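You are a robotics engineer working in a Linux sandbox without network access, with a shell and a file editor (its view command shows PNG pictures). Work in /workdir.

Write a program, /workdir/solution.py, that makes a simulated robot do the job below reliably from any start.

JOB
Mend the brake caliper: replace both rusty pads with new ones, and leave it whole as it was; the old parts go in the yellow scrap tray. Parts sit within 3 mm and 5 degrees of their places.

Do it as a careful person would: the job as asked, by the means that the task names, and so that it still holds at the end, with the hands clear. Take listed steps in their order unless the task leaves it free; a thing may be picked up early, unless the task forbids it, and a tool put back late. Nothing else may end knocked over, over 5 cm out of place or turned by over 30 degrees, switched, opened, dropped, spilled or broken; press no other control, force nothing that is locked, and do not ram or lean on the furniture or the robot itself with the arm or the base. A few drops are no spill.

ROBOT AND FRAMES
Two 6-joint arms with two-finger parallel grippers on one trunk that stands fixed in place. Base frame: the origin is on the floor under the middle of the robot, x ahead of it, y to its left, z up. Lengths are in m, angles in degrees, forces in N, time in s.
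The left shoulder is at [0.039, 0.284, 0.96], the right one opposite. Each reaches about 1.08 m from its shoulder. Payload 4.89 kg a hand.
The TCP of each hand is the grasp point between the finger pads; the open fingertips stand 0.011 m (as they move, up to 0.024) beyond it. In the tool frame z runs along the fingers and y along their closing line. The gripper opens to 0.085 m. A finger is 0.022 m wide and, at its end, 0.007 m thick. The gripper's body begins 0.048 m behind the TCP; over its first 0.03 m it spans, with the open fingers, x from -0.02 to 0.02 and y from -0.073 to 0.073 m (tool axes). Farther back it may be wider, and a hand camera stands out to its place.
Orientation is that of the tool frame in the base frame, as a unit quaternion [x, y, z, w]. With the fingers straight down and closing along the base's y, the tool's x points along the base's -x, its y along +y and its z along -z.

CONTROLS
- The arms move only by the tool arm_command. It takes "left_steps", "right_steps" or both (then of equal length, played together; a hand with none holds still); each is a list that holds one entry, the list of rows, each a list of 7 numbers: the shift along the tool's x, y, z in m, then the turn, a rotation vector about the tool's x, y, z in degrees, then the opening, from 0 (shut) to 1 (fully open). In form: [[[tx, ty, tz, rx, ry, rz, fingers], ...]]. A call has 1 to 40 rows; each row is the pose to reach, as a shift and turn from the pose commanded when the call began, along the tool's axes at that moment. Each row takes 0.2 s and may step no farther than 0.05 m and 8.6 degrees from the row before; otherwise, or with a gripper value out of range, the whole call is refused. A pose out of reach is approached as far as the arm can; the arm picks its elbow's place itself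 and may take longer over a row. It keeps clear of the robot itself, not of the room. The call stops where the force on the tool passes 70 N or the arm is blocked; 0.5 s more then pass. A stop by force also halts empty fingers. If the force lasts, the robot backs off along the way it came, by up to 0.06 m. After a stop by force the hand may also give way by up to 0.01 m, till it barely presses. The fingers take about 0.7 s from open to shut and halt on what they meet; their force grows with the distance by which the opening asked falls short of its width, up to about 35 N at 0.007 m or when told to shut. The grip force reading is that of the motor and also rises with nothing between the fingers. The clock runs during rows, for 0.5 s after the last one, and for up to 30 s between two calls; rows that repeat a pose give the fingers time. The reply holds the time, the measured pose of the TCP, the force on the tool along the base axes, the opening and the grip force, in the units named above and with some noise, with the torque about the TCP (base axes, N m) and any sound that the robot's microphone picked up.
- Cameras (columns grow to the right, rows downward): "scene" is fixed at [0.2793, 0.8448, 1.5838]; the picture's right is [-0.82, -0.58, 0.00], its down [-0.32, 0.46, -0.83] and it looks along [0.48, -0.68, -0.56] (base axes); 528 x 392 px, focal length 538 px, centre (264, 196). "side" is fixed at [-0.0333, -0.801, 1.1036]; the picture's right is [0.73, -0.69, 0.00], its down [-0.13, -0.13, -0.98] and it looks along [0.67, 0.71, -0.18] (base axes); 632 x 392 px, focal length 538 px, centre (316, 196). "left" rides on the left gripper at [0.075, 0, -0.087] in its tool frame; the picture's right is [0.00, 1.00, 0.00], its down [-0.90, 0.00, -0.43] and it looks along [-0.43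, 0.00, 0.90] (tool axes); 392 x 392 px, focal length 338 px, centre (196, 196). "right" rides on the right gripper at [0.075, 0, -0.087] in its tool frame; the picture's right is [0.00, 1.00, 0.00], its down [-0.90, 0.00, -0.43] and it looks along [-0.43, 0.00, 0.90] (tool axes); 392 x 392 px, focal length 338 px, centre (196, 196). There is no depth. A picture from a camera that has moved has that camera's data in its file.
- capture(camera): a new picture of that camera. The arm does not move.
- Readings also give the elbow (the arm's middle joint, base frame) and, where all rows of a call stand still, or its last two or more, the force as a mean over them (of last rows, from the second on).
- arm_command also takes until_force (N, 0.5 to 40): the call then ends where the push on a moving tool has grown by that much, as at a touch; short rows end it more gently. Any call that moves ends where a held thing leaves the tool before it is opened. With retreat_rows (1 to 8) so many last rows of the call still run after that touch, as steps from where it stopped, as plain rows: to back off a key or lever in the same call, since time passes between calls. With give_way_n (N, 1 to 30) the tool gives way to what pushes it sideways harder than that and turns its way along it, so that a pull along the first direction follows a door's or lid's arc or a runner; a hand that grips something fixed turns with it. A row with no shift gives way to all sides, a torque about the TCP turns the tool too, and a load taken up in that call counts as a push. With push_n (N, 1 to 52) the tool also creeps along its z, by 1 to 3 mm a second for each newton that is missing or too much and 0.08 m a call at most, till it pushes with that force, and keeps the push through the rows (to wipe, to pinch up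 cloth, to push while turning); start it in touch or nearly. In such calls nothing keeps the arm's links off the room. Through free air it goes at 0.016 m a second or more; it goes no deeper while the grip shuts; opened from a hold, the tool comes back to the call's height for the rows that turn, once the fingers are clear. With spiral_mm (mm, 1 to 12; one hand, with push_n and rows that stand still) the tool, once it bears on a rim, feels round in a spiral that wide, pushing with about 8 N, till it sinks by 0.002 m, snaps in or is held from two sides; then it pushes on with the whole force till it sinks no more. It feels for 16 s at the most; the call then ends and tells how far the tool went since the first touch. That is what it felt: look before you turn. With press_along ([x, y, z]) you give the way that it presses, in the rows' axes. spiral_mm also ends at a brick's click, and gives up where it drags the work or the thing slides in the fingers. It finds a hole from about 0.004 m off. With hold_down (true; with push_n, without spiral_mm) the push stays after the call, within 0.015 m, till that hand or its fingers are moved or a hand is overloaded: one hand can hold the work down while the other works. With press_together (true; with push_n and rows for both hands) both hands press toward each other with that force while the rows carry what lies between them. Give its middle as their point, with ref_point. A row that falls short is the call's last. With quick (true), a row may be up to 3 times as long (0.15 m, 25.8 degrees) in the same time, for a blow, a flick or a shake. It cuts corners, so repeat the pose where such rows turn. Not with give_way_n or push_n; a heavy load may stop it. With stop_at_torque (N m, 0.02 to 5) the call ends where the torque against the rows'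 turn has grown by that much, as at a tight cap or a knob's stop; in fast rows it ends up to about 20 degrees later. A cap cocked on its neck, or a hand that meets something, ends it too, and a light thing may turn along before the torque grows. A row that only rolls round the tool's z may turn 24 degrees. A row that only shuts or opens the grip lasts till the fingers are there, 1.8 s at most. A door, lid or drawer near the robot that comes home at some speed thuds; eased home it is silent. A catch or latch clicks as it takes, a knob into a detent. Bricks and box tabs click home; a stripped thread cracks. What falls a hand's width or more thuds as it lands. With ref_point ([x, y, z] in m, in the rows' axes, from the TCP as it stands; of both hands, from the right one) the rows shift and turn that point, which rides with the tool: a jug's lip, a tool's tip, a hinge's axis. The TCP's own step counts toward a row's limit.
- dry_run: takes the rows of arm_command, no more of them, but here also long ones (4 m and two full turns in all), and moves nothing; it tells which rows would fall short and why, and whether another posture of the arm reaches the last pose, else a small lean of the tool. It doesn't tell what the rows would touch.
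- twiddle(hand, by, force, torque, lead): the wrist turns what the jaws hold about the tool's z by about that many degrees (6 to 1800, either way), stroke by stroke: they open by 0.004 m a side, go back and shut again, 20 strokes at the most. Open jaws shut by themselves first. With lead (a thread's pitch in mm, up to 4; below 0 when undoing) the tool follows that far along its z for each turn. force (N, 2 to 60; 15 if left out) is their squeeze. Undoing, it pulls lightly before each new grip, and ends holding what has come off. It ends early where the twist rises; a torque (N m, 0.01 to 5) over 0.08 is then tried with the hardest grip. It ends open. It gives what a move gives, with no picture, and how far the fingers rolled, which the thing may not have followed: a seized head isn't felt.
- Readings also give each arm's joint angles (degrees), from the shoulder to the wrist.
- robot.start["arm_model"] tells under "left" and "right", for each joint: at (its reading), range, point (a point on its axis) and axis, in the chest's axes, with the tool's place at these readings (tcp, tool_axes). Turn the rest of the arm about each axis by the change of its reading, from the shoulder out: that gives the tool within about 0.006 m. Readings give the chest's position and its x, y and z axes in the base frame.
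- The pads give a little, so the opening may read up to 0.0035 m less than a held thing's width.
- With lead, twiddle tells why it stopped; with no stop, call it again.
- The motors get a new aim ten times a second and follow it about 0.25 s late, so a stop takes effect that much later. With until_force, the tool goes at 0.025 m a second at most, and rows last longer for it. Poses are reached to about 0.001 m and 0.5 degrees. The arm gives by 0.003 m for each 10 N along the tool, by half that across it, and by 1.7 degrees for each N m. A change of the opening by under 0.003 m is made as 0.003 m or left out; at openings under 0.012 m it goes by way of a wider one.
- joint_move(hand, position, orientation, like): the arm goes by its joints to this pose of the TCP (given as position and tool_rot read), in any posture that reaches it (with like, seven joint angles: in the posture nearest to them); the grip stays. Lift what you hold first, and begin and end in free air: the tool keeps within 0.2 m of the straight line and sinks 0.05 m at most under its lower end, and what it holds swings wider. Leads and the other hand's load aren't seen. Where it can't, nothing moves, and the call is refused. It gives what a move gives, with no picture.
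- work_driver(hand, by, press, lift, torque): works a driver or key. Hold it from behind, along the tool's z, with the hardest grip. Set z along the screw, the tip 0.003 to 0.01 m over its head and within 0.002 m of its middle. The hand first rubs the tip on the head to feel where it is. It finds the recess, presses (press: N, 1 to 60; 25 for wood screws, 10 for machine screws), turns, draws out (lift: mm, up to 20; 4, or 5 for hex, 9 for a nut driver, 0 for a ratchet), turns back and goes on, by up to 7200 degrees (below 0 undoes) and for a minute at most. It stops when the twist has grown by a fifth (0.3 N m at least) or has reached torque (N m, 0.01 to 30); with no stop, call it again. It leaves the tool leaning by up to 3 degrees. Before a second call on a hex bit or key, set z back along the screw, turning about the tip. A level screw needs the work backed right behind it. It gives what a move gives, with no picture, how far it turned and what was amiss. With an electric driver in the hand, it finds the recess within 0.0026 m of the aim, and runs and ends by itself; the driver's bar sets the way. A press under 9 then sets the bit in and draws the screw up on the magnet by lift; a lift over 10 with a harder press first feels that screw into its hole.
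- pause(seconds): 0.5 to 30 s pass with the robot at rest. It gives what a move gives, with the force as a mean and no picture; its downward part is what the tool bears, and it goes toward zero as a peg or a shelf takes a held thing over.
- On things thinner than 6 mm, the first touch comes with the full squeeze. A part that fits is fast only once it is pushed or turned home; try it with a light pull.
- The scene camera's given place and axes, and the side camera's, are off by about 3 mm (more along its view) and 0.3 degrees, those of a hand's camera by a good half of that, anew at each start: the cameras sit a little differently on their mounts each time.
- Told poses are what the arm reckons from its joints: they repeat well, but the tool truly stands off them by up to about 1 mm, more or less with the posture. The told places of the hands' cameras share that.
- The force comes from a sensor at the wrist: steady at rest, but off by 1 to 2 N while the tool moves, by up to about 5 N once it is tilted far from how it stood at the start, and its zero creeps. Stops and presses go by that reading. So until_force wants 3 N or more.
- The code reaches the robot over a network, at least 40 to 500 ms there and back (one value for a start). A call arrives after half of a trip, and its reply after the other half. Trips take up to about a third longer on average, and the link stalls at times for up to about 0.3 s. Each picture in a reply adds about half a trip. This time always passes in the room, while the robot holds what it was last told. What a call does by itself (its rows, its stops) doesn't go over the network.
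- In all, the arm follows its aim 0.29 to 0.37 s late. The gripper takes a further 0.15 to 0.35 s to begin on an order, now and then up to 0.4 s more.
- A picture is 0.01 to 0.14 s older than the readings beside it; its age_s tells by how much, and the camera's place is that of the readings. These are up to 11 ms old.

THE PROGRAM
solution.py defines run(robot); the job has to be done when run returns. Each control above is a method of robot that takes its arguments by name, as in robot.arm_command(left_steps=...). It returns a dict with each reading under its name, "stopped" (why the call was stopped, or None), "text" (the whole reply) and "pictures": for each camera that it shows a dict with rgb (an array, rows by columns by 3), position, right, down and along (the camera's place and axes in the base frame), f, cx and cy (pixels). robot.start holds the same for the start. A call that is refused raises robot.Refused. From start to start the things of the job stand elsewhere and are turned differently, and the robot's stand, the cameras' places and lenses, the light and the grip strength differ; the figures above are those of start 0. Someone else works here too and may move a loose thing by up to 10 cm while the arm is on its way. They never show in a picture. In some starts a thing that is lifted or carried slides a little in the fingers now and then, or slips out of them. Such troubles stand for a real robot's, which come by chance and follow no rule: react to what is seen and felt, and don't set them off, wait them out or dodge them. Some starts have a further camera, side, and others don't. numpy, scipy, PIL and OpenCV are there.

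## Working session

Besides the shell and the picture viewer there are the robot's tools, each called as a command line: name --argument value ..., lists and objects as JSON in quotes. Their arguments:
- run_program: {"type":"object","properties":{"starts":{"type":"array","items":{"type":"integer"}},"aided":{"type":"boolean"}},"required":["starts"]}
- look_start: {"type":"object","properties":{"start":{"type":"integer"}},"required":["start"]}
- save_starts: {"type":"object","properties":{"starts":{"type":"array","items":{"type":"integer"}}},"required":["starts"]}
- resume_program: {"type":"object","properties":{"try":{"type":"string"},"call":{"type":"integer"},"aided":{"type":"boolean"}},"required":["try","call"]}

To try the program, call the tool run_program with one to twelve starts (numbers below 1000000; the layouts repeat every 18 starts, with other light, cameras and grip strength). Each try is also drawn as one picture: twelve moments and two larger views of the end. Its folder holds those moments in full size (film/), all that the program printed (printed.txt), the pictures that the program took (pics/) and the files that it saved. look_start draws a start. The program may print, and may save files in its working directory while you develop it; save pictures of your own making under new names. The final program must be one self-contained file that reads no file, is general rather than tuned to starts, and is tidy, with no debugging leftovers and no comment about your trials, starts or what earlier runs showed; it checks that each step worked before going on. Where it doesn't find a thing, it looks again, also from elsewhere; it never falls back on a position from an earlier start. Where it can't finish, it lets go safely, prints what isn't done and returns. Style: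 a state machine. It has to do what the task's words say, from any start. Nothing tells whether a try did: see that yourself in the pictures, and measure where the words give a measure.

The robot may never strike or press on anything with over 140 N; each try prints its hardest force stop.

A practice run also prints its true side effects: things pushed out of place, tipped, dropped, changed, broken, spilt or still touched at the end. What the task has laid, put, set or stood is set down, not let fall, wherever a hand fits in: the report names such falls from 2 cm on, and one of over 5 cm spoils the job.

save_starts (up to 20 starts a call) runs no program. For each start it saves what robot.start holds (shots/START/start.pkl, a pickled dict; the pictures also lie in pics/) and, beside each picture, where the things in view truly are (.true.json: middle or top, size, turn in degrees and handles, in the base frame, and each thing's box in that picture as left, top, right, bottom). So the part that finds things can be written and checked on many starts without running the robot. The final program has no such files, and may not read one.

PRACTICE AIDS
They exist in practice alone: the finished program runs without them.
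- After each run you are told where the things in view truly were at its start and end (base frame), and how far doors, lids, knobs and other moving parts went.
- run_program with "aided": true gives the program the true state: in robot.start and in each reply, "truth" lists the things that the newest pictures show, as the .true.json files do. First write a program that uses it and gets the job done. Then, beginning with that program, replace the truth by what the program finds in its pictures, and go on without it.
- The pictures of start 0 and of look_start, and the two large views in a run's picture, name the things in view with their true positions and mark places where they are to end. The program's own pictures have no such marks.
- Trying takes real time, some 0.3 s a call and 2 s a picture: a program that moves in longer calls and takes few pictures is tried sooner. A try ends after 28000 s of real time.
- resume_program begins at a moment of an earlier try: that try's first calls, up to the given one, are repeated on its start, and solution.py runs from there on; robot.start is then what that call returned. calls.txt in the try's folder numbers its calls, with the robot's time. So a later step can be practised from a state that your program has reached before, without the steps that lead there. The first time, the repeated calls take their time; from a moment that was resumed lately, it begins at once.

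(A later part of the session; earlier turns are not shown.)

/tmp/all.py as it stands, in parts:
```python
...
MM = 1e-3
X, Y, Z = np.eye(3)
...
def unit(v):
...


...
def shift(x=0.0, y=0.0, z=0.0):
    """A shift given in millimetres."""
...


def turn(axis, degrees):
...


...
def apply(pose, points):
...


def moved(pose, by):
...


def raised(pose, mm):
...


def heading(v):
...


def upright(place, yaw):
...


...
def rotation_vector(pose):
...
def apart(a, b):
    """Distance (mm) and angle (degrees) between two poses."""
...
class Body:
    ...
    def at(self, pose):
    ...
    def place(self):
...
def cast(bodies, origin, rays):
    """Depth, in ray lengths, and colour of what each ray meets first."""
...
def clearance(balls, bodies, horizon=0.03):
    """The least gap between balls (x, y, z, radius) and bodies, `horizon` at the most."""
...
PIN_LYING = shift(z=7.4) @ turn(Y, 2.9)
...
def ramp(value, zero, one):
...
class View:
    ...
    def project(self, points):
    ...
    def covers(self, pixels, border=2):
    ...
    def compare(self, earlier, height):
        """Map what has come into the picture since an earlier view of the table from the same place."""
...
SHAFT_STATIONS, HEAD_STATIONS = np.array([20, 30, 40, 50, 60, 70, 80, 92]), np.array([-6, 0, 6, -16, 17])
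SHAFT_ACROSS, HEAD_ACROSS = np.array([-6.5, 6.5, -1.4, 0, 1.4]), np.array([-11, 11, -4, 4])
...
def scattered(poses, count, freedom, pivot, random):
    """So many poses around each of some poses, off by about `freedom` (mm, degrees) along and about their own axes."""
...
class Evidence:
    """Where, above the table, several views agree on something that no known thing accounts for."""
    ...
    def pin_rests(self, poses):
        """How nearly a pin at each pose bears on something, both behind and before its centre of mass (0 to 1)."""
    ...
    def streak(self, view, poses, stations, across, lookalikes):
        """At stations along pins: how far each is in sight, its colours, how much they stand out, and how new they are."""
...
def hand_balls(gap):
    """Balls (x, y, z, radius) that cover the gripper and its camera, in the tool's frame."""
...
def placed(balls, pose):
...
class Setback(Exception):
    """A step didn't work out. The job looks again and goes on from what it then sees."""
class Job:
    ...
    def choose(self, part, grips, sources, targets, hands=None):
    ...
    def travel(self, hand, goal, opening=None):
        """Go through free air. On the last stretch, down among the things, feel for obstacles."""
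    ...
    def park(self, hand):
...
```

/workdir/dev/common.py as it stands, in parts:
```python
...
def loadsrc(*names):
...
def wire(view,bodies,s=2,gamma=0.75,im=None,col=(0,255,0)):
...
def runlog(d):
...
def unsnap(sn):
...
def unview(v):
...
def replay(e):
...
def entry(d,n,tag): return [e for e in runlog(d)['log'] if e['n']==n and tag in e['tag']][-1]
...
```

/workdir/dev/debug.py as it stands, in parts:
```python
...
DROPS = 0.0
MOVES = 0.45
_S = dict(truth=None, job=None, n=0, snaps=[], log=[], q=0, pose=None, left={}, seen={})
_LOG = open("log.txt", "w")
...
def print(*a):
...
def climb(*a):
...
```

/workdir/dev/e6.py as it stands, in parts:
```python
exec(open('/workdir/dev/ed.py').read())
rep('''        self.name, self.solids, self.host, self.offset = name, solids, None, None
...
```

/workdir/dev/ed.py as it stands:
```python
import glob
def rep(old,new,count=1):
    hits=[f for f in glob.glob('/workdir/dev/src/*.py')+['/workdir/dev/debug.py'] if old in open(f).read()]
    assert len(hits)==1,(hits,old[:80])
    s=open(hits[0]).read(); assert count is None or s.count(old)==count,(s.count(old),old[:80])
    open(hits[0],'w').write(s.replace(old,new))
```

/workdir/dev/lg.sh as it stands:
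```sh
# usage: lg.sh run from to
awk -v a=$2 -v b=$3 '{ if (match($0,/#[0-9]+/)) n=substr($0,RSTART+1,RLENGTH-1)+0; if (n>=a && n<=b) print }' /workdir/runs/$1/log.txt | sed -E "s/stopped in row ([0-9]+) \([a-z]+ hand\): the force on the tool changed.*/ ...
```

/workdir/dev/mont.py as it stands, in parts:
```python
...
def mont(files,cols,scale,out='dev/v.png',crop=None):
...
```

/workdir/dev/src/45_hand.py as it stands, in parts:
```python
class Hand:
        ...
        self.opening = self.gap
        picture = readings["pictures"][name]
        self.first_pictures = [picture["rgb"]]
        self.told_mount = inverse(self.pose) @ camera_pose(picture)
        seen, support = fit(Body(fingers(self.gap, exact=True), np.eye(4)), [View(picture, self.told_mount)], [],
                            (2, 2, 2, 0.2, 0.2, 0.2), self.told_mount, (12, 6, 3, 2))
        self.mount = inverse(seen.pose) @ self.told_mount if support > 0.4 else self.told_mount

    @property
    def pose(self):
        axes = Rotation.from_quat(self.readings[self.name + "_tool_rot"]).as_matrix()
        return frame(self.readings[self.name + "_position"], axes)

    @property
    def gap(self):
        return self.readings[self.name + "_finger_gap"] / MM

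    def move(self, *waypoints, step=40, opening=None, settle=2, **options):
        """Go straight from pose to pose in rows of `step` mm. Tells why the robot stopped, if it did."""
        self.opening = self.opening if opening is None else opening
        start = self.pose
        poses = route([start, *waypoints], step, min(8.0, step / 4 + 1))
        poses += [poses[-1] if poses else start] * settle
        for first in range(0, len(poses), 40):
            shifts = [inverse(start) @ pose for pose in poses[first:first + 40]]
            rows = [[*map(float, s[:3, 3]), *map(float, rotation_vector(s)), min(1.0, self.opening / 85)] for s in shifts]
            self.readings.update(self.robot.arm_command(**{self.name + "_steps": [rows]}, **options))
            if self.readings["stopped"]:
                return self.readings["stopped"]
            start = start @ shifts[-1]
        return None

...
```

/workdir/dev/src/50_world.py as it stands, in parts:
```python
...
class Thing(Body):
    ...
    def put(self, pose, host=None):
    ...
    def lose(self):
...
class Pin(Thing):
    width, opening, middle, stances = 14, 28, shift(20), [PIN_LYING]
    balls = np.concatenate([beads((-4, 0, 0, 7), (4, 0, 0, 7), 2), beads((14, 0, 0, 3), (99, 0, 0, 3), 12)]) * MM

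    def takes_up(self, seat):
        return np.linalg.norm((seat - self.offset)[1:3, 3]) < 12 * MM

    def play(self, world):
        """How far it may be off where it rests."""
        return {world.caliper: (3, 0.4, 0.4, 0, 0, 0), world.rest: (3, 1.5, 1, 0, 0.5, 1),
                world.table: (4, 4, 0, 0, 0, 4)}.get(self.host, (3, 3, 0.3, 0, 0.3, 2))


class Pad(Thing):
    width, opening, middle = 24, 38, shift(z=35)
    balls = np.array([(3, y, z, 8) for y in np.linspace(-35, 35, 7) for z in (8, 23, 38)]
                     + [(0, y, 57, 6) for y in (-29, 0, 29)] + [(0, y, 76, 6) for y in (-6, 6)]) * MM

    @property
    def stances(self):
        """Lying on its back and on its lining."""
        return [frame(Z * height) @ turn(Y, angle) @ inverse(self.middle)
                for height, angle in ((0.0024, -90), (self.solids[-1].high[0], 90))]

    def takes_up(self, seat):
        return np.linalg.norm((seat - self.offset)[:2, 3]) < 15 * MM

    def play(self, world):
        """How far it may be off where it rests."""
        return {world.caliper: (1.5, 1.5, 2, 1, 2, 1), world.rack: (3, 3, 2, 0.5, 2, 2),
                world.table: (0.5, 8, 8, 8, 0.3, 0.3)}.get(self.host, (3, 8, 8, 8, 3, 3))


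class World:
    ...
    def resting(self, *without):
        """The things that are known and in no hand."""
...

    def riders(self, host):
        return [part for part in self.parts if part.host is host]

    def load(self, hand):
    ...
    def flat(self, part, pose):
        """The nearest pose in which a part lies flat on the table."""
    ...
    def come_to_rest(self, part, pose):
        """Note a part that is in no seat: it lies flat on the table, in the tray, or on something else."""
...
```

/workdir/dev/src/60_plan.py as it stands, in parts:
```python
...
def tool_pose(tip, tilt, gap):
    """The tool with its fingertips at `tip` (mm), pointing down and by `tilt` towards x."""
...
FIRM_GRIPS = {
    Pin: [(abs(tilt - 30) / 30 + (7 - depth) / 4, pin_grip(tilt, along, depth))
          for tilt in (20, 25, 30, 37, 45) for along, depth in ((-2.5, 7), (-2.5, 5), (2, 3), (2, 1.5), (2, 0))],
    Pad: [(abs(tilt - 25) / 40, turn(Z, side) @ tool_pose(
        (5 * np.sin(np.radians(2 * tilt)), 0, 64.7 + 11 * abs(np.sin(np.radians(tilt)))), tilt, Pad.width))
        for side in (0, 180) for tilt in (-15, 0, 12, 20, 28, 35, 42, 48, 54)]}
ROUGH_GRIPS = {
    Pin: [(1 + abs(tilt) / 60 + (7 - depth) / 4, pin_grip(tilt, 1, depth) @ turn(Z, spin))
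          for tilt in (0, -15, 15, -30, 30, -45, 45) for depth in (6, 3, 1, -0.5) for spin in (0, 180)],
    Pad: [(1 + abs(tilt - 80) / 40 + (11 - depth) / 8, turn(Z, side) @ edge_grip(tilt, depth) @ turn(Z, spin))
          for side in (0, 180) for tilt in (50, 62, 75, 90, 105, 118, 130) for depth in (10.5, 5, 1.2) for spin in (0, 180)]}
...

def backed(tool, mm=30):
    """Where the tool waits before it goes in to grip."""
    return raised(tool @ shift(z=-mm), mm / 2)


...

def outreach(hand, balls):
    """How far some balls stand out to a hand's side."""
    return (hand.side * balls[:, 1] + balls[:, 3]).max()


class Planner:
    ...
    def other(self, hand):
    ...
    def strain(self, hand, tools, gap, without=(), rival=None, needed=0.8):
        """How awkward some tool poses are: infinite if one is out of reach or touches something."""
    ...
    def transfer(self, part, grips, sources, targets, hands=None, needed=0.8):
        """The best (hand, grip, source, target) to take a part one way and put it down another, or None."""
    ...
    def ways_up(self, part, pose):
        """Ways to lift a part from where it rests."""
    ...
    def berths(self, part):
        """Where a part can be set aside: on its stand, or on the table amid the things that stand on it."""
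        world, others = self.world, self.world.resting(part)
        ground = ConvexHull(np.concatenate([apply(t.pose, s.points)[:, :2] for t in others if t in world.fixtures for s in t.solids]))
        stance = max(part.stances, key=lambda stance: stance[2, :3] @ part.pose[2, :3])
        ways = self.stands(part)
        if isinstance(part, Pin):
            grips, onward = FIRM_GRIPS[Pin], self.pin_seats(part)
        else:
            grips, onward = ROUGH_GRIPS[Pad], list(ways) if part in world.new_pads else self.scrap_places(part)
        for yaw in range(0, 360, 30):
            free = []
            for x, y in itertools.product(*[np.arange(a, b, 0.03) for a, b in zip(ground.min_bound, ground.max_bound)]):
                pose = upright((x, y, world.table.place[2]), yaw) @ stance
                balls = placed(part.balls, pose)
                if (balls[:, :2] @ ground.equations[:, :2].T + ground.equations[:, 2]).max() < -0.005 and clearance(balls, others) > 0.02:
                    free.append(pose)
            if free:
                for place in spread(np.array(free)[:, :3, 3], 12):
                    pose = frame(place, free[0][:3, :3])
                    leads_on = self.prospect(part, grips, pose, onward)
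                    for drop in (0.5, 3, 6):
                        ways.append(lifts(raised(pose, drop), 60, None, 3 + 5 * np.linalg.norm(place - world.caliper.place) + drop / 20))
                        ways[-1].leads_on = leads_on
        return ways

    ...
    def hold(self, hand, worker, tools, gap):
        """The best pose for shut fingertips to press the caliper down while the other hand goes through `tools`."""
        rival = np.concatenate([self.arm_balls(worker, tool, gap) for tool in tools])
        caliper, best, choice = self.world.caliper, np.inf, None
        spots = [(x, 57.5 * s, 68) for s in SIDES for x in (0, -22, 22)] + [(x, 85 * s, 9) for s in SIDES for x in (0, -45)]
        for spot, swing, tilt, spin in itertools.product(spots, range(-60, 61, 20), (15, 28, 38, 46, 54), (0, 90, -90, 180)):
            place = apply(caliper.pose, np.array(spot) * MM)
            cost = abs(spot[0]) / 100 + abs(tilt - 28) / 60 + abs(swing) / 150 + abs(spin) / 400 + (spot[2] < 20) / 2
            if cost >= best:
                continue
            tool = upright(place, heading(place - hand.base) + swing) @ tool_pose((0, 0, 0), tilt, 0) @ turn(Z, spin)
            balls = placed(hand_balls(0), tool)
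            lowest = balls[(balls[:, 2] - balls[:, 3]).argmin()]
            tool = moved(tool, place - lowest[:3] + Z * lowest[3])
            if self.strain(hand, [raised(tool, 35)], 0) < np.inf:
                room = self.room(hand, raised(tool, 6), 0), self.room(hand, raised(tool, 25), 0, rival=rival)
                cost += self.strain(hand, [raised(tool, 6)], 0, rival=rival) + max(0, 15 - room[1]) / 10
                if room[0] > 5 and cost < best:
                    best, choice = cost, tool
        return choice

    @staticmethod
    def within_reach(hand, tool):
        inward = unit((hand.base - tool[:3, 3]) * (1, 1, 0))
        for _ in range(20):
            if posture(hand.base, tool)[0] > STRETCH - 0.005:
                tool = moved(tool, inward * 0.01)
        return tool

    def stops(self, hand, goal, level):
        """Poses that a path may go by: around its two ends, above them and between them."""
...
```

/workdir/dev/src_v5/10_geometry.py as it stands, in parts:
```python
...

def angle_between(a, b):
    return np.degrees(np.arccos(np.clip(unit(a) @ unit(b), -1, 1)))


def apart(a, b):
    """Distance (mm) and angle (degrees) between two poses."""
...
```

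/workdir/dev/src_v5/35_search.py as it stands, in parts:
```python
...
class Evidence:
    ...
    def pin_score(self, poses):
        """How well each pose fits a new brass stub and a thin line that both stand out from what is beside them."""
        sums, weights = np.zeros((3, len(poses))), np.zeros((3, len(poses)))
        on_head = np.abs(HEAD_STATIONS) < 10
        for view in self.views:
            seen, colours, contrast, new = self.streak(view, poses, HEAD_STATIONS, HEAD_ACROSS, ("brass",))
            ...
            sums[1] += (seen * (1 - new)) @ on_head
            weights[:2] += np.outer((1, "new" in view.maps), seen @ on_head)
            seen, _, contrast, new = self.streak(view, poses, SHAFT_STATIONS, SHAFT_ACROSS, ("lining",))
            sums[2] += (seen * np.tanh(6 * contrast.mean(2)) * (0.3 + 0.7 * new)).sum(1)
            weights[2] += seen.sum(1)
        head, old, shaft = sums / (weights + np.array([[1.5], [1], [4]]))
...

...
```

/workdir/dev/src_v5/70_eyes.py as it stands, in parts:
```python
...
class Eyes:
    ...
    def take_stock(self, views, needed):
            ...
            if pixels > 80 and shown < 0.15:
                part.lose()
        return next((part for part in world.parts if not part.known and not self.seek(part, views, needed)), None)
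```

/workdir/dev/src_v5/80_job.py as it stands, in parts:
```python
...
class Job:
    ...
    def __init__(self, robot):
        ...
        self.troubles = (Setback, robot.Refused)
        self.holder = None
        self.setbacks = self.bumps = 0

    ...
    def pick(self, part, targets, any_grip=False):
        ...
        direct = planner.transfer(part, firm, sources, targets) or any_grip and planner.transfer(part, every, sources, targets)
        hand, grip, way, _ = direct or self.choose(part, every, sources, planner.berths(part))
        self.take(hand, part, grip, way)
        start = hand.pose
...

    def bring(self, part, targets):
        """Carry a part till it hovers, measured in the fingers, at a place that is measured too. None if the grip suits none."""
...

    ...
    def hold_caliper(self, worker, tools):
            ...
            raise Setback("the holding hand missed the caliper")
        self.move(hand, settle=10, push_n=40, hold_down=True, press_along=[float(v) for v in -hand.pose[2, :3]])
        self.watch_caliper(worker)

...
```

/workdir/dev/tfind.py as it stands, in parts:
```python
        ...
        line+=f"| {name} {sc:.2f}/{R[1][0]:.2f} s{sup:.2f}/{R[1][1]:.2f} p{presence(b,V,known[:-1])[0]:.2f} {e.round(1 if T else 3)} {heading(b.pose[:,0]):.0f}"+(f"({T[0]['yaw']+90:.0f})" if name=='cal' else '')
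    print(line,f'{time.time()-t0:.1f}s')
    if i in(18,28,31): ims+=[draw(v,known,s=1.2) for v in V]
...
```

```bash
cd /workdir; cat > dev/t.py <<'EOF'
exec(open('/workdir/dev/common.py').read()); loadsrc()
np.set_printoptions(precision=1,suppress=True,linewidth=200)
S=pickle.load(open('dev/stuck.pkl','rb'))
ims=[]
for r,sn,k in S:
    w,H=unsnap(sn); p=w.parts[k]
    print(r,p.name,getattr(p.host,'name',p.host),p.place/MM,rotation_vector(p.pose))
    e=[e for e in runlog(r)['log'] if e['n']<=sn['n'] and e['tag'].startswith('find')][-1]
    V=[unview(v) for v in e['views']]
    c=(p.pose@p.middle)[:3,3]
    V=sorted([v for v in V if v.covers(v.project(c),50)],key=lambda v:np.linalg.norm(v.origin-c))[:2]
    for v in V:
        im=wire(v,[p],s=3); u=(v.project(c)*3).astype(int)
        im=cv2.copyMakeBorder(im,200,200,200,200,cv2.BORDER_CONSTANT); ims.append(im[u[1]:u[1]+400,u[0]:u[0]+400])
mont(ims,4,1)
EOF
python3 dev/t.py
```

```text
019_start330 new pad <__main__.Body object at 0x7f3533e278c0> [849.7  -8.4 752.2] [-125.1    4.8  125.1]
019_start336 new pad None [771.  -47.3 767.1] [109.6  -3.4 102. ]
019_start333 pin None [ 752.5 -163.1  750.6] [ 37.8  -5.  160.7]
019_start337 pin caliper [874.3  37.3 820.4] [ -0.    0.4 116.9]
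019_start337 pin caliper [874.2  37.1 820.1] [ -0.2   0.2 117. ]
019_start338 rusty pad tray [ 771.3 -164.4  766.1] [-46.8 -94.7 -62.5]
```

View /workdir/dev/v.png

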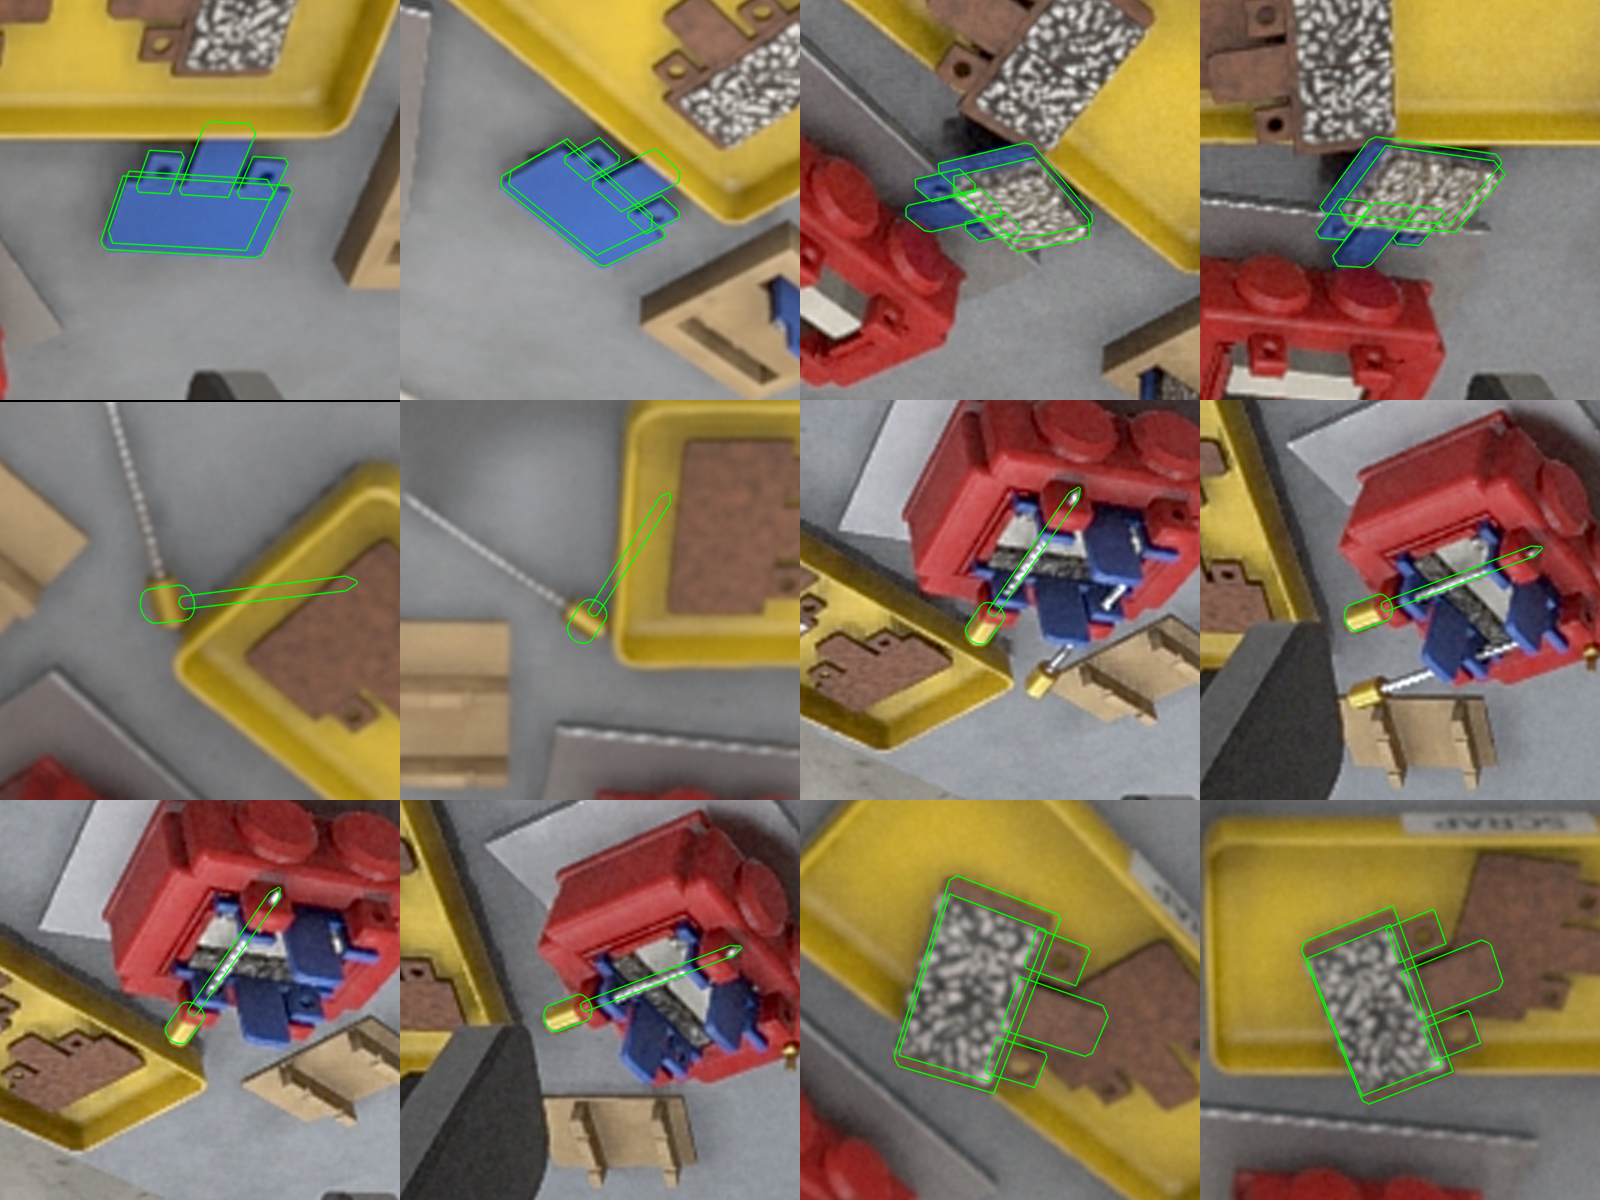

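```bash
cd /workdir; bash dev/lg.sh 019_start333 0 999 | grep -E "seek pin|DROP|!!|see pin" | tail -22; cat dev/tstray.py
```

```text
 #285 see pin q0.00 c0.29 err [4.5 -1.3 -2.7] yaw -48.4/-50 tilt 12.9/102 in tray [23.7 -91.9 21.2] [-5.9 -12. -48.3]
 #306 see pin q0.63 err [1.7 -0.1 -0.8] yaw -7.0/-7 tilt 0.1/90 in caliper [-72.4 -26. 80. ] [0. -0. 0.]
 #311 see pin q0.70 err [1.9 -0.4 -1. ] yaw -7.1/-7 tilt 0.1/90 in caliper [-51.6 -26.1 80. ] [0. 0. 0.]
 #317 see pin q0.75 err [0.5 0.1 -1.2] yaw -0.3/0 tilt 0.1/90 in pin rest [-35.5 19.2 20.7] [-0. 0. -0.3]
 #321 DROP at [795.9 -143.4 885.6]
!! #324 thread_pin: the pin slipped out of the fingers
 #339 seek pin q0.81 c0.33 err [53.4 -46.3 2. ] yaw 121.9/40 tilt 34.9/87 in None [756.8 -177.4 750.9] [36.9 -20.5 117.4] 19s
 #343 see pin q0.00 c0.23 err [48.2 -47.2 2.6] yaw 126.5/40 tilt 34.6/87 in None [758.3 -178.7 750.2] [36.3 -21.8 121.1]
!! #347 thread_pin: the fingers missed the pin
 #361 seek pin q0.74 c0.34 err [-0.4 -0.2 0.1] yaw -132.2/50 tilt 2.9/87 in table [761. -170.6 7.4] [3.3 1.5 -132.2] 20s
 #365 see pin q0.00 c0.43 err [-4.1 -2.8 0.1] yaw -133.9/50 tilt 2.9/87 in table [762.6 -167. 7.6] [3.3 1.5 -133.8]
!! #369 thread_pin: the fingers missed the pin
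 #383 seek pin q0.82 c0.31 err [-0.9 -0.4 0. ] yaw -132.7/50 tilt 2.9/87 in table [761.4 -170.3 7.4] [3.4 1.5 -132.6] 19s
 #387 see pin q0.00 c0.38 err [-0.5 1.6 0. ] yaw -130.9/50 tilt 2.9/87 in table [761.7 -171. 7.4] [3.4 1.4 -130.9]
!! #391 thread_pin: the fingers missed the pin
 #405 seek pin q0.80 c0.33 err [34.7 -44.5 11.8] yaw 164.8/52 tilt 26.5/87 in None [752.5 -163.1 750.6] [37.8 -5. 160.7] 20s
!! #405 thread_pin: no hand can take the pin to its place
!! #419 thread_pin: no hand can take the pin to its place
!! #433 thread_pin: no hand can take the pin to its place
!! #447 thread_pin: no hand can take the pin to its place
!! #461 thread_pin: no hand can take the pin to its place
!! #462 Not done: 0 rusty pad(s) not in the tray, 0 new pad(s) not fitted, 1 pin(s) not home.
exec(open('/workdir/dev/common.py').read()); loadsrc()
import os
np.set_printoptions(precision=1,suppress=True)
runs=[os.path.basename(os.path.dirname(f)) for p in sys.argv[1:] for f in sorted(glob.glob(f'runs/{p}*/log.pkl'))]
last=None
for r,e,t in strays(runs):
    key=(r,None if t is None else tuple(np.round(t['centre'],2)))
    if key==last or not t: continue
    last=key; eyes,th,V=replay(e); R=[unview(v) for v in runlog(r)['log'][0]['views']]
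    for v,q in itertools.product(V,R):
        if sum(apart(v.pose,q.pose))<5: v.compare(q,0.74)
    t0=time.time(); q,p=eyes.stray_pin(th,V)
    print(r,e['n'],sum('new' in v.maps for v in V),len(V),f'q{q:.2f}',p[:3,:3].T@(apply(p,np.array([46,0,0])*MM)-t['centre'])/MM,f"yaw {(heading(p[:,0])-t['yaw'])%180-90:.0f} dip {angle_between(p[:3,0],Z)-90:.0f}/{90-t['tilt']} z{t['centre'][2]} {time.time()-t0:.0f}s",flush=True)
```

```bash
cd /workdir; bash dev/lg.sh 019_start333 361 392 170 | grep -v find; cat > dev/t.py <<'EOF'
exec(open('/workdir/dev/common.py').read()); loadsrc()
np.set_printoptions(precision=2,suppress=True,linewidth=200)
r='019_start333'
ims=[]
for n in (339,405):
    e=entry(r,n,'seek pin'); eyes,th,V=replay(e); R=[unview(v) for v in runlog(r)['log'][0]['views']]
    for v,q in itertools.product(V,R):
        if sum(apart(v.pose,q.pose))<5: v.compare(q,0.74)
    w=eyes.world; ev=Evidence(V,[w.table,*w.resting(th)])
    true=entry(r,383,'seek pin')['pose']
    if n==339: true=entry(r,361,'seek pin')['pose']
    for name,p in (('found',e['pose']),('true',true)):
        sc,ps=climb(ev.pin_score,scattered(p[None],300,(3,3,1,0,1,4),np.eye(4),np.random.default_rng(0)),(2,2,1,0,1,2),np.eye(4),6)
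        P=ps[:1]; print(n,name,sc[0],P[0][:3,3]/MM,heading(P[0][:,0]),ev.pin_rests(P))
        for v in V:
            seen,_,contrast,new=ev.streak(v,P,SHAFT_STATIONS,SHAFT_ACROSS,("lining",))
            print('   ',seen[0].round(1),np.tanh(6*contrast.mean(2))[0],new[0].round(1))
for n in (365,387):
    e=entry(r,n,'see pin'); eyes,th,V=replay(e); ims.append(wire(V[0],[th.at(e['pose']),eyes.world.tray],s=2))
mont(ims,2,1)
EOF
python3 dev/t.py
```

```text
 #361 seek pin q0.74 c0.34 err [-0.4 -0.2 0.1] yaw -132.2/50 tilt 2.9/87 in table [761. -170.6 7.4] [3.3 1.5 -132.2] 20s
== #361 thread_pin cpu 212
 #364 961s r {uf10} F[-2.1 0.6 0.3] gap 28.2 
 #365 see pin q0.00 c0.43 err [-4.1 -2.8 0.1] yaw -133.9/50 tilt 2.9/87 in table [762.6 -167. 7.6] [3.3 1.5 -133.8]
 #366 964s r {uf8} F[-1.8 1. 0.2] gap 28.2 STOP8
!! #369 thread_pin: the fingers missed the pin
 #383 seek pin q0.82 c0.31 err [-0.9 -0.4 0. ] yaw -132.7/50 tilt 2.9/87 in table [761.4 -170.3 7.4] [3.4 1.5 -132.6] 19s
== #383 thread_pin cpu 243
 #386 1031s r {uf10} F[-0.9 -0.4 0. ] gap 27.5 
 #387 see pin q0.00 c0.38 err [-0.5 1.6 0. ] yaw -130.9/50 tilt 2.9/87 in table [761.7 -171. 7.4] [3.4 1.4 -130.9]
 #388 1035s r {uf8} F[-1. -1.5 0.6] gap 27.5 
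!! #391 thread_pin: the fingers missed the pin
339 found 0.4044914340932472 [ 756.63 -177.42  750.78] 121.85646291277715 [0.95]
    [0. 0. 0. 0. 0. 0. 0. 0.] [0.96 0.8  0.43 0.1  0.12 0.06 0.09 0.07] [1.  1.  0.8 0.1 0.  0.  0.  0. ]
    [1. 1. 1. 1. 1. 1. 1. 1.] [0.11 0.53 0.46 0.75 0.85 0.99 0.98 0.97] [0.4 0.  0.1 0.4 0.9 1.  1.  1. ]
    [1. 1. 1. 1. 1. 1. 1. 1.] [0.15 0.83 0.65 0.72 0.97 0.94 0.89 0.81] [0.  0.  0.4 0.5 1.  1.  1.  1. ]
    [0. 0. 0. 0. 0. 0. 0. 0.] [0. 0. 0. 0. 0. 0. 0. 0.] [0.1 0.1 0.1 0.1 0.1 0.1 0.1 0.1]
    [0. 0. 0. 0. 0. 0. 0. 0.] [0.46 0.54 0.58 0.54 0.48 0.46 0.46 0.38] [0.3 0.4 0.5 0.6 0.7 0.8 0.9 1. ]
    [1. 1. 1. 1. 1. 1. 1. 1.] [1. 1. 1. 1. 1. 1. 1. 1.] [1.  1.  1.  1.  1.  1.  0.9 0.8]
339 true 0.3724758806320661 [ 758.15 -176.5   745.8 ] -142.57586962001724 [0.91]
    [1. 1. 1. 1. 1. 1. 1. 1.] [0.91 0.72 0.47 0.64 0.76 0.71 0.64 0.61] [0.4 0.5 0.9 0.6 0.5 0.5 0.5 0.4]
    [1. 1. 1. 1. 1. 1. 1. 1.] [0.85 0.91 0.36 0.34 0.47 0.94 0.99 0.98] [0.4 0.6 0.9 1.  0.3 0.8 0.9 0.9]
    [1. 1. 1. 1. 1. 1. 0. 0.] [0.9  0.46 0.67 0.68 0.65 0.8  0.78 0.79] [0.7 1.  1.  1.  0.9 0.7 0.7 0.7]
    [0. 0. 0. 0. 0. 0. 0. 0.] [0. 0. 0. 0. 0. 0. 0. 0.] [0.1 0.1 0.1 0.1 0.1 0.1 0.1 0.1]
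    [0. 0. 0. 0. 0. 0. 0. 0.] [0.96 0.7  0.55 0.6  0.45 0.2  0.92 0.27] [1.  1.  1.  1.  1.  1.  1.  0.5]
    [1. 1. 1. 1. 1. 1. 1. 1.] [0.99 0.74 0.83 0.24 0.93 0.68 0.98 0.98] [0.6 0.3 0.5 0.2 0.6 0.5 0.8 0.9]
405 found 0.4012445956230536 [ 752.21 -163.15  750.65] 164.72421104391478 [1.]
    [0. 0. 0. 0. 0. 0. 0. 0.] [0.13 0.06 0.03 0.06 0.06 0.06 0.07 0.03] [0.7 0.  0.  0.  0.  0.  0.  0. ]
    [1. 1. 1. 1. 1. 1. 1. 1.] [0.41 0.79 0.92 0.66 0.61 0.32 0.62 0.38] [1.  1.  1.  0.8 0.9 1.  1.  1. ]
    [1. 1. 1. 1. 1. 1. 1. 1.] [0.8  0.96 0.97 0.92 0.32 0.75 0.8  0.68] [0.7 1.  1.  0.8 1.  1.  1.  1. ]
    [0. 0. 0. 0. 0. 0. 0. 0.] [0. 0. 0. 0. 0. 0. 0. 0.] [0. 0. 0. 0. 0. 0. 0. 0.]
    [0. 0. 0. 0. 0. 0. 0. 0.] [0.83 0.42 0.58 0.66 0.16 0.14 0.36 0.83] [1. 1. 1. 1. 1. 1. 1. 1.]
    [1. 1. 1. 1. 1. 1. 1. 1.] [1.   0.99 0.98 0.93 0.66 0.68 0.22 0.07] [0.6 0.5 1.  1.  0.8 0.3 0.1 0. ]
405 true 0.35167704174145625 [ 754.56 -163.36  746.49] -127.55760671064685 [0.97]
    [1. 1. 1. 1. 1. 1. 1. 1.] [0.6  0.72 0.67 0.46 0.72 0.79 0.9  0.78] [1.  0.4 0.4 0.9 1.  0.6 0.8 0.6]
    [1. 1. 1. 1. 1. 1. 1. 1.] [0.76 0.48 0.69 0.88 0.78 0.73 0.74 0.88] [0.2 0.3 0.3 0.6 0.7 0.6 0.6 0.7]
    [1. 1. 1. 1. 1. 1. 0. 0.] [0.58 0.61 0.68 0.54 0.88 0.7  0.96 0.52] [0.8 0.7 0.5 0.4 0.6 0.5 0.7 0.6]
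    [0. 0. 0. 0. 0. 0. 0. 0.] [0. 0. 0. 0. 0. 0. 0. 0.] [0. 0. 0. 0. 0. 0. 0. 0.]
    [0. 0. 0. 0. 0. 0. 0. 0.] [0.97 1.   1.   0.99 0.38 0.37 0.39 0.66] [1. 1. 1. 1. 1. 1. 1. 1.]
    [1. 1. 1. 1. 1. 1. 1. 1.] [0.98 0.97 0.87 0.85 0.9  0.94 0.98 0.96] [0.5 0.6 0.5 0.5 0.6 0.9 0.6 0.7]
```

View /workdir/dev/v.png

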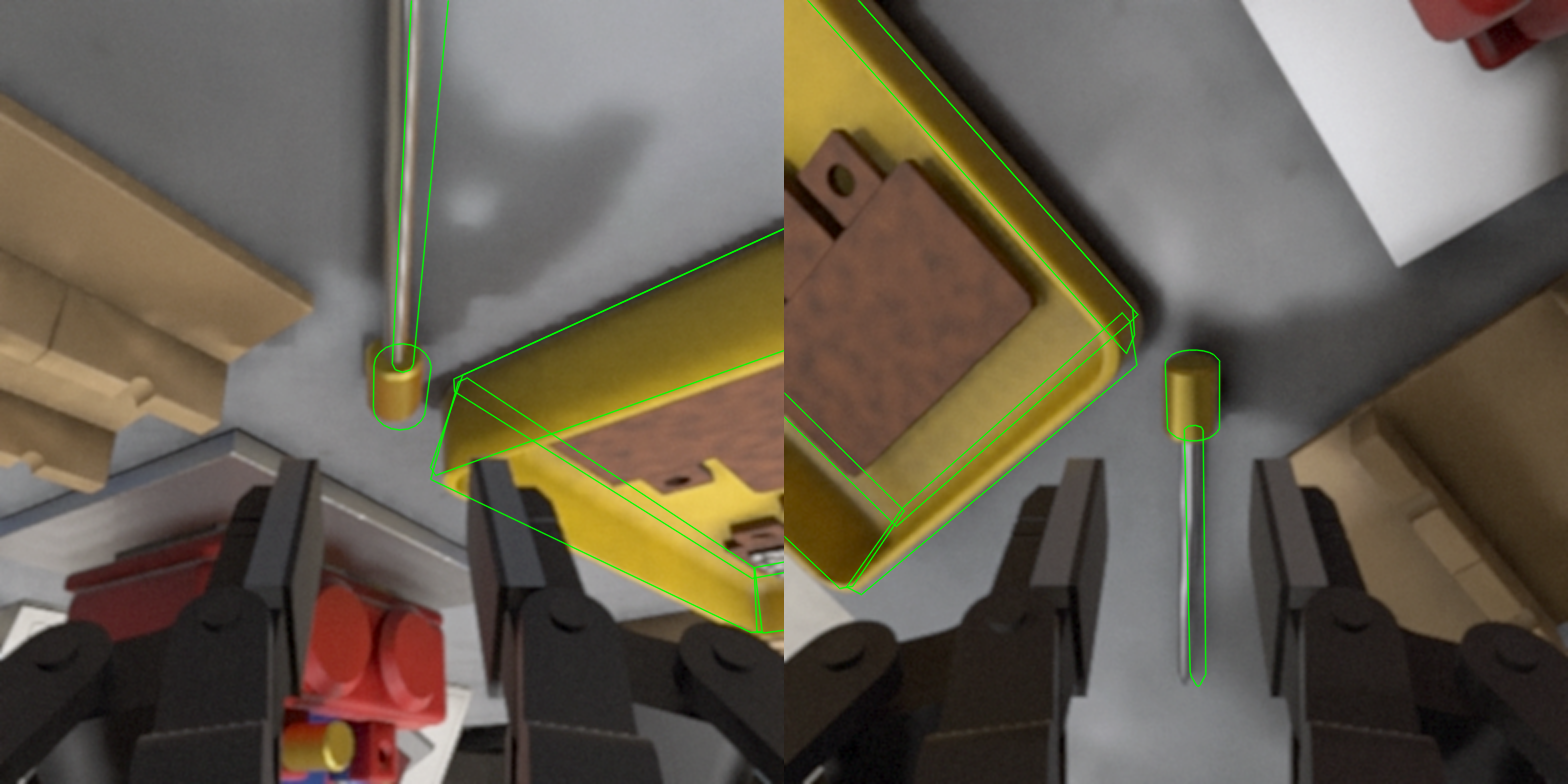

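```bash
cd /workdir; sed -n '388,392p' runs/019_start333/calls.txt | cut -c1-200; sed -i 's/^def run(robot):\n    t0/&/' dev/debug.py
cat >> dev/common.py <<'EOF'
def angle_between(a, b):
    return np.degrees(np.arccos(np.clip(unit(a) @ unit(b), -1, 1)))
EOF
python3 - <<'EOF'
exec(open('/workdir/dev/ed.py').read())
rep('''def angle_between(a, b):
    return np.degrees(np.arccos(np.clip(unit(a) @ unit(b), -1, 1)))


''','')
rep('''_S = dict(truth=None''','''def angle_between(a, b): return np.degrees(np.arccos(np.clip(unit(a) @ unit(b), -1, 1)))
_S = dict(truth=None''')
EOF
(timeout 560 python3 dev/tstray.py 017 018 019 015 > /tmp/stray_old.txt 2>&1 &) ; sleep 3
cp dev/src/35_search.py /tmp/35_old.py
python3 - <<'EOF'
exec(open('/workdir/dev/ed.py').read())
rep('''            seen, _, contrast, new = self.streak(view, poses, SHAFT_STATIONS, SHAFT_ACROSS, ("lining",))
            sums[2] += (seen * np.tanh(6 * contrast.mean(2)) * (0.3 + 0.7 * new)).sum(1)
''','''            seen, colours, contrast, new = self.streak(view, poses, SHAFT_STATIONS, SHAFT_ACROSS, ("lining",))
            grey = ramp((np.ptp(colours, axis=3) / (colours.max(3) + 20)).min(2), 0.55, 0.2)
            sums[2] += (seen * np.tanh(6 * contrast.mean(2)) * (0.3 + 0.7 * new) * (0.5 + 0.5 * grey)).sum(1)
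''')
EOF
timeout 560 python3 dev/tstray.py 017 018 019 015 > /tmp/stray_new.txt 2>&1; sleep 2; paste -d'\n' /tmp/stray_old.txt <(sed -E 's/^[^ ]+ [0-9]+/      new       /' /tmp/stray_new.txt) | cut -c1-100
```

```text
388 1034.6 s arm_command
389 1036.3 s arm_command
390 1038.2 s arm_command
391 1039.7 s arm_command
392 1044.7 s arm_command
017_start332 79 6 6 q0.96 [-1.8  0.3 -1.4] yaw -18 dip -13/-14 z0.764 17s
      new        6 6 q0.72 [-1.9  0.1 -1.5] yaw -18 dip -13/-14 z0.764 24s
017_start334 146 6 6 q0.75 [-1.8 -0.2  0.1] yaw 7 dip 3/3 z0.745 20s
      new        6 6 q0.75 [-2.2 -0.3 -0.3] yaw 7 dip 3/3 z0.745 24s
017_start334 168 6 6 q0.96 [-3.3 -0.1 -0.7] yaw -35 dip 2/3 z0.745 19s
      new        6 6 q0.95 [-2.8  0.1 -1. ] yaw -35 dip 3/3 z0.745 24s
017_start335 80 6 6 q1.03 [-2.8 -1.1 -0.9] yaw 10 dip -0/0 z0.752 20s
      new        6 6 q1.03 [-3.  -1.7 -0.7] yaw 10 dip -0/0 z0.752 25s
017_start335 118 6 6 q0.82 [-1.2  0.6 -1.1] yaw -2 dip 3/3 z0.745 20s
      new        6 6 q0.73 [-1.1  0.7 -1. ] yaw -2 dip 3/3 z0.745 25s
019_start202 132 6 6 q0.49 [  0.1 -10.2  -7.6] yaw -21 dip 19/0 z0.82 19s
      new        6 6 q0.46 [-1.3 -6.1 -4.9] yaw -14 dip 14/0 z0.82 23s
019_start202 345 6 6 q0.99 [ 1.5  0.1 -1. ] yaw -2 dip 2/3 z0.745 19s
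      new        6 6 q0.99 [ 1.6  0.3 -0.4] yaw -2 dip 2/3 z0.745 23s
019_start333 282 6 6 q0.77 [-3.5  1.8 -2.8] yaw 1 dip -11/-12 z0.77 21s
      new        6 6 q0.74 [-2.9  1.4 -2.4] yaw -0 dip -13/-12 z0.77 25s
019_start333 339 6 6 q0.81 [ 53.4 -46.3   2. ] yaw 82 dip -35/3 z0.745 19s
      new        6 6 q0.75 [-2.6 -0.2 -0.6] yaw -2 dip 2/3 z0.745 25s
019_start333 361 6 6 q0.74 [-0.3  0.  -0.2] yaw -2 dip 2/3 z0.745 21s
      new        6 6 q0.75 [-0.4 -0.2 -0.1] yaw -2 dip 3/3 z0.745 24s
019_start337 182 6 6 q0.94 [107.8 361.1   5.5] yaw 57 dip -0/3 z0.745 20s
      new        6 6 q0.92 [2.  0.8 0. ] yaw 5 dip 2/3 z0.745 23s
019_start337 242 6 6 q0.88 [124.3  88.9 -68.6] yaw -74 dip -1/-1 z0.819 20s
      new        6 6 q0.62 [ 0.9 -1.8  0.8] yaw -6 dip 1/-1 z0.819 23s
015_start303 81 6 6 q0.65 [ 0.3  0.8 -2.8] yaw -1 dip 1/-4 z0.818 20s
      new        6 6 q0.62 [ 0.3  0.4 -3.1] yaw -1 dip 1/-4 z0.818 23s
015_start303 234 6 6 q0.59 [-0.1 -3.5  0.1] yaw -18 dip 2/3 z0.745 20s
      new        6 6 q0.59 [-0.1 -3.5  0.1] yaw -18 dip 2/3 z0.745 20s
```

```bash
cd /workdir; cat > dev/e7.py <<'EOF'
exec(open('/workdir/dev/ed.py').read())
rep('''def backed(tool, mm=30):''','''def fingertips_on(place, hand, swing, tilt, spin):
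    """The tool with its shut fingertips on a place, tilted away from the shoulder or by `swing` to its side."""
    tool = upright(place, heading(place - hand.base) + swing) @ tool_pose((0, 0, 0), tilt, 0) @ turn(Z, spin)
    balls = placed(hand_balls(0), tool)
    lowest = balls[(balls[:, 2] - balls[:, 3]).argmin()]
    return moved(tool, place - lowest[:3] + Z * lowest[3])


def backed(tool, mm=30):''')
rep('''            tool = upright(place, heading(place - hand.base) + swing) @ tool_pose((0, 0, 0), tilt, 0) @ turn(Z, spin)
            balls = placed(hand_balls(0), tool)
            lowest = balls[(balls[:, 2] - balls[:, 3]).argmin()]
            tool = moved(tool, place - lowest[:3] + Z * lowest[3])
''','''            tool = fingertips_on(place, hand, swing, tilt, spin)
''')
rep('''        world, others = self.world, self.world.resting(part)
        ground = ConvexHull(np.concatenate([apply(t.pose, s.points)[:, :2] for t in others if t in world.fixtures for s in t.solids]))
''','''        world, others, ground = self.world, self.world.resting(part), self.world.ground()
''')
rep('''                if (balls[:, :2] @ ground.equations[:, :2].T + ground.equations[:, 2]).max() < -0.005 and clearance(balls, others) > 0.02:
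''','''                if within(ground, balls) and clearance(balls, others) > 0.02:
''')
rep('''def outreach(hand, balls):''','''def within(ground, balls):
    return (balls[:, :2] @ ground.equations[:, :2].T + ground.equations[:, 2]).max() < -0.005


def outreach(hand, balls):''')
rep('''    def riders(self, host):''','''    def ground(self):
        """The outline around the standing things, within which there surely is table."""
        return ConvexHull(np.concatenate([apply(thing.pose, solid.points)[:, :2]
                                          for thing in self.fixtures if thing.known for solid in thing.solids]))

    def riders(self, host):''')
rep('''    @staticmethod
    def within_reach(''','''    def dragging(self, part):
        """The best (hand, tool, shift) for shut fingertips to drag a low-lying part into the open, or None."""
        world, others, ground = self.world, self.world.resting(part), self.world.ground()
        above = apply(part.pose, part.heavy_spot) + Z
        top, lying = above - Z * cast([part], above, -Z[None])[0], world.flat(part, part.pose)
        now, gains = clearance(placed(part.balls, lying), others), []
        for yaw, far in itertools.product(range(0, 360, 15), np.arange(0.03, 0.16, 0.02)):
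            by = turn(Z, yaw)[:3, 0] * far
            stages = [placed(part.balls, moved(lying, by * share)) for share in (0.2, 0.4, 0.6, 0.8, 1)]
            gaps = [clearance(balls, others) for balls in stages]
            if min(gaps) > min(now, 0) - 2 * MM and gaps[-1] > max(now, 0) + 5 * MM and within(ground, stages[-1]):
                gains.append((gaps[-1] - far / 8, by))
        if not gains or top[2] > world.table.place[2] + 0.04:
            return None
        by, hands = max(gains, key=lambda gain: gain[0])[1], sorted(self.hands, key=lambda hand: -hand.side * top[1])
        for tilt, hand, swing, spin in itertools.product((10, 25, 40), hands, (0, -40, 40), (0, 90, -90)):
            tool = fingertips_on(top, hand, swing, tilt, spin)
            if self.strain(hand, [raised(moved(tool, by * share), 3) for share in (0, 0.5, 1)], 0, (part,)) < np.inf:
                return hand, tool, by
        return None

    @staticmethod
    def within_reach(''')
rep('''    width, opening, middle, stances = 14, 28, shift(20), [PIN_LYING]
''','''    width, opening, middle, heavy_spot, stances = 14, 28, shift(20), np.zeros(3), [PIN_LYING]
''')
rep('''    width, opening, middle = 24, 38, shift(z=35)
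''','''    width, opening, middle, heavy_spot = 24, 38, shift(z=35), Z * 26 * MM
''')
rep('''        hand, grip, way, _ = direct or self.choose(part, every, sources, planner.berths(part))
''','''        choice = direct or planner.transfer(part, every, sources, planner.berths(part))
        if host in (None, self.world.table) and (not choice or part is self.missed):
            self.drag(part)
        hand, grip, way, _ = choice or self.choose(part, every, sources, planner.berths(part))
''')
rep('''            part.lose()
            raise Setback(f"the fingers missed the {part.name}")
''','''            part.lose()
            self.missed = part
            raise Setback(f"the fingers missed the {part.name}")
''')
rep('''        self.holder = None
        self.setbacks''','''        self.holder = self.missed = None
        self.setbacks''')
rep('''    def bring(self, part, targets):''','''    def drag(self, part):
        """If a fallen part is hemmed in, drag it into the open. It then has to be found anew."""
        choice, self.missed = self.planner.dragging(part), None
        if choice:
            hand, tool, by = choice
            self.park(self.planner.other(hand))
            self.travel(hand, raised(tool, 30), 0)
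            if self.move(hand, raised(tool, -5), step=4, until_force=4) and apart(hand.pose, tool)[0] < 7:
                self.move(hand, moved(hand.pose, by), step=5, push_n=8, press_along=hand.downwards)
            self.move(hand, raised(hand.pose, 40), step=12)
            part.lose()
            raise Setback(f"the {part.name} was hemmed in")

    def bring(self, part, targets):''')
rep('''press_along=[float(v) for v in -hand.pose[2, :3]])''','''press_along=hand.downwards)''')
rep('''    def move(self, *waypoints, step=40''','''    @property
    def downwards(self):
        """Straight down, in the tool's axes."""
        return (-self.pose[2, :3]).tolist()

    def move(self, *waypoints, step=40''')
rep("MOVES = 0.45","MOVES = 0.0")
EOF
python3 dev/e7.py; cat > dev/t.py <<'EOF'
exec(open('/workdir/dev/common.py').read()); loadsrc()
np.set_printoptions(precision=1,suppress=True,linewidth=200)
S=pickle.load(open('dev/stuck.pkl','rb'))
for r,sn,k in S:
    w,H=unsnap(sn); p=w.parts[k]; P=Planner(w,H)
    if '333' in r: w.come_to_rest(p,entry(r,383,'seek pin')['pose'])
    if '337' in r: continue
    t0=time.time(); c=P.dragging(p); print(r,sn['n'],p.name,c and (c[0].name,c[1][:3,3]/MM,c[2]/MM),f'{time.time()-t0:.1f}s')
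    if c:
        p.put(w.flat(p,moved(p.pose,c[2])),w.table); t0=time.time()
        t=P.transfer(p,FIRM_GRIPS[type(p)]+ROUGH_GRIPS[type(p)],P.ways_up(p,p.pose),P.berths(p)); print('   then',t and t[0].name,f'{time.time()-t0:.1f}s')
EOF
python3 dev/t.py; python3 -c "
import pickle,glob
s=pickle.load(open(sorted(glob.glob('shots/*/start.pkl'))[0],'rb')); print({h:s['arm_model'][h]['point'][0] for h in ('left','right')}, list(s))"
```

```text
019_start330 118 new pad ('right', array([827.2,  -2.3, 779.9]), array([30.,  0.,  0.])) 0.4s
   then None 29.4s
019_start336 171 new pad None 0.2s
019_start333 405 pin None 0.2s
019_start338 304 rusty pad None 0.2s
{'left': [0.06, 0.42, 0.0], 'right': [0.06, -0.42, 0.0]} ['stopped', 'text', 'time_s', 'left_position', 'left_tool_rot', 'left_wrist_force', 'left_moment', 'left_finger_gap', 'left_grasp_force', 'left_joint angles', 'left_elbow', 'right_position', 'right_tool_rot', 'right_wrist_force', 'right_moment', 'right_finger_gap', 'right_grasp_force', 'right_joint angles', 'right_elbow', 'chest position', 'chest axes', 'pictures', 'arm_model']
```

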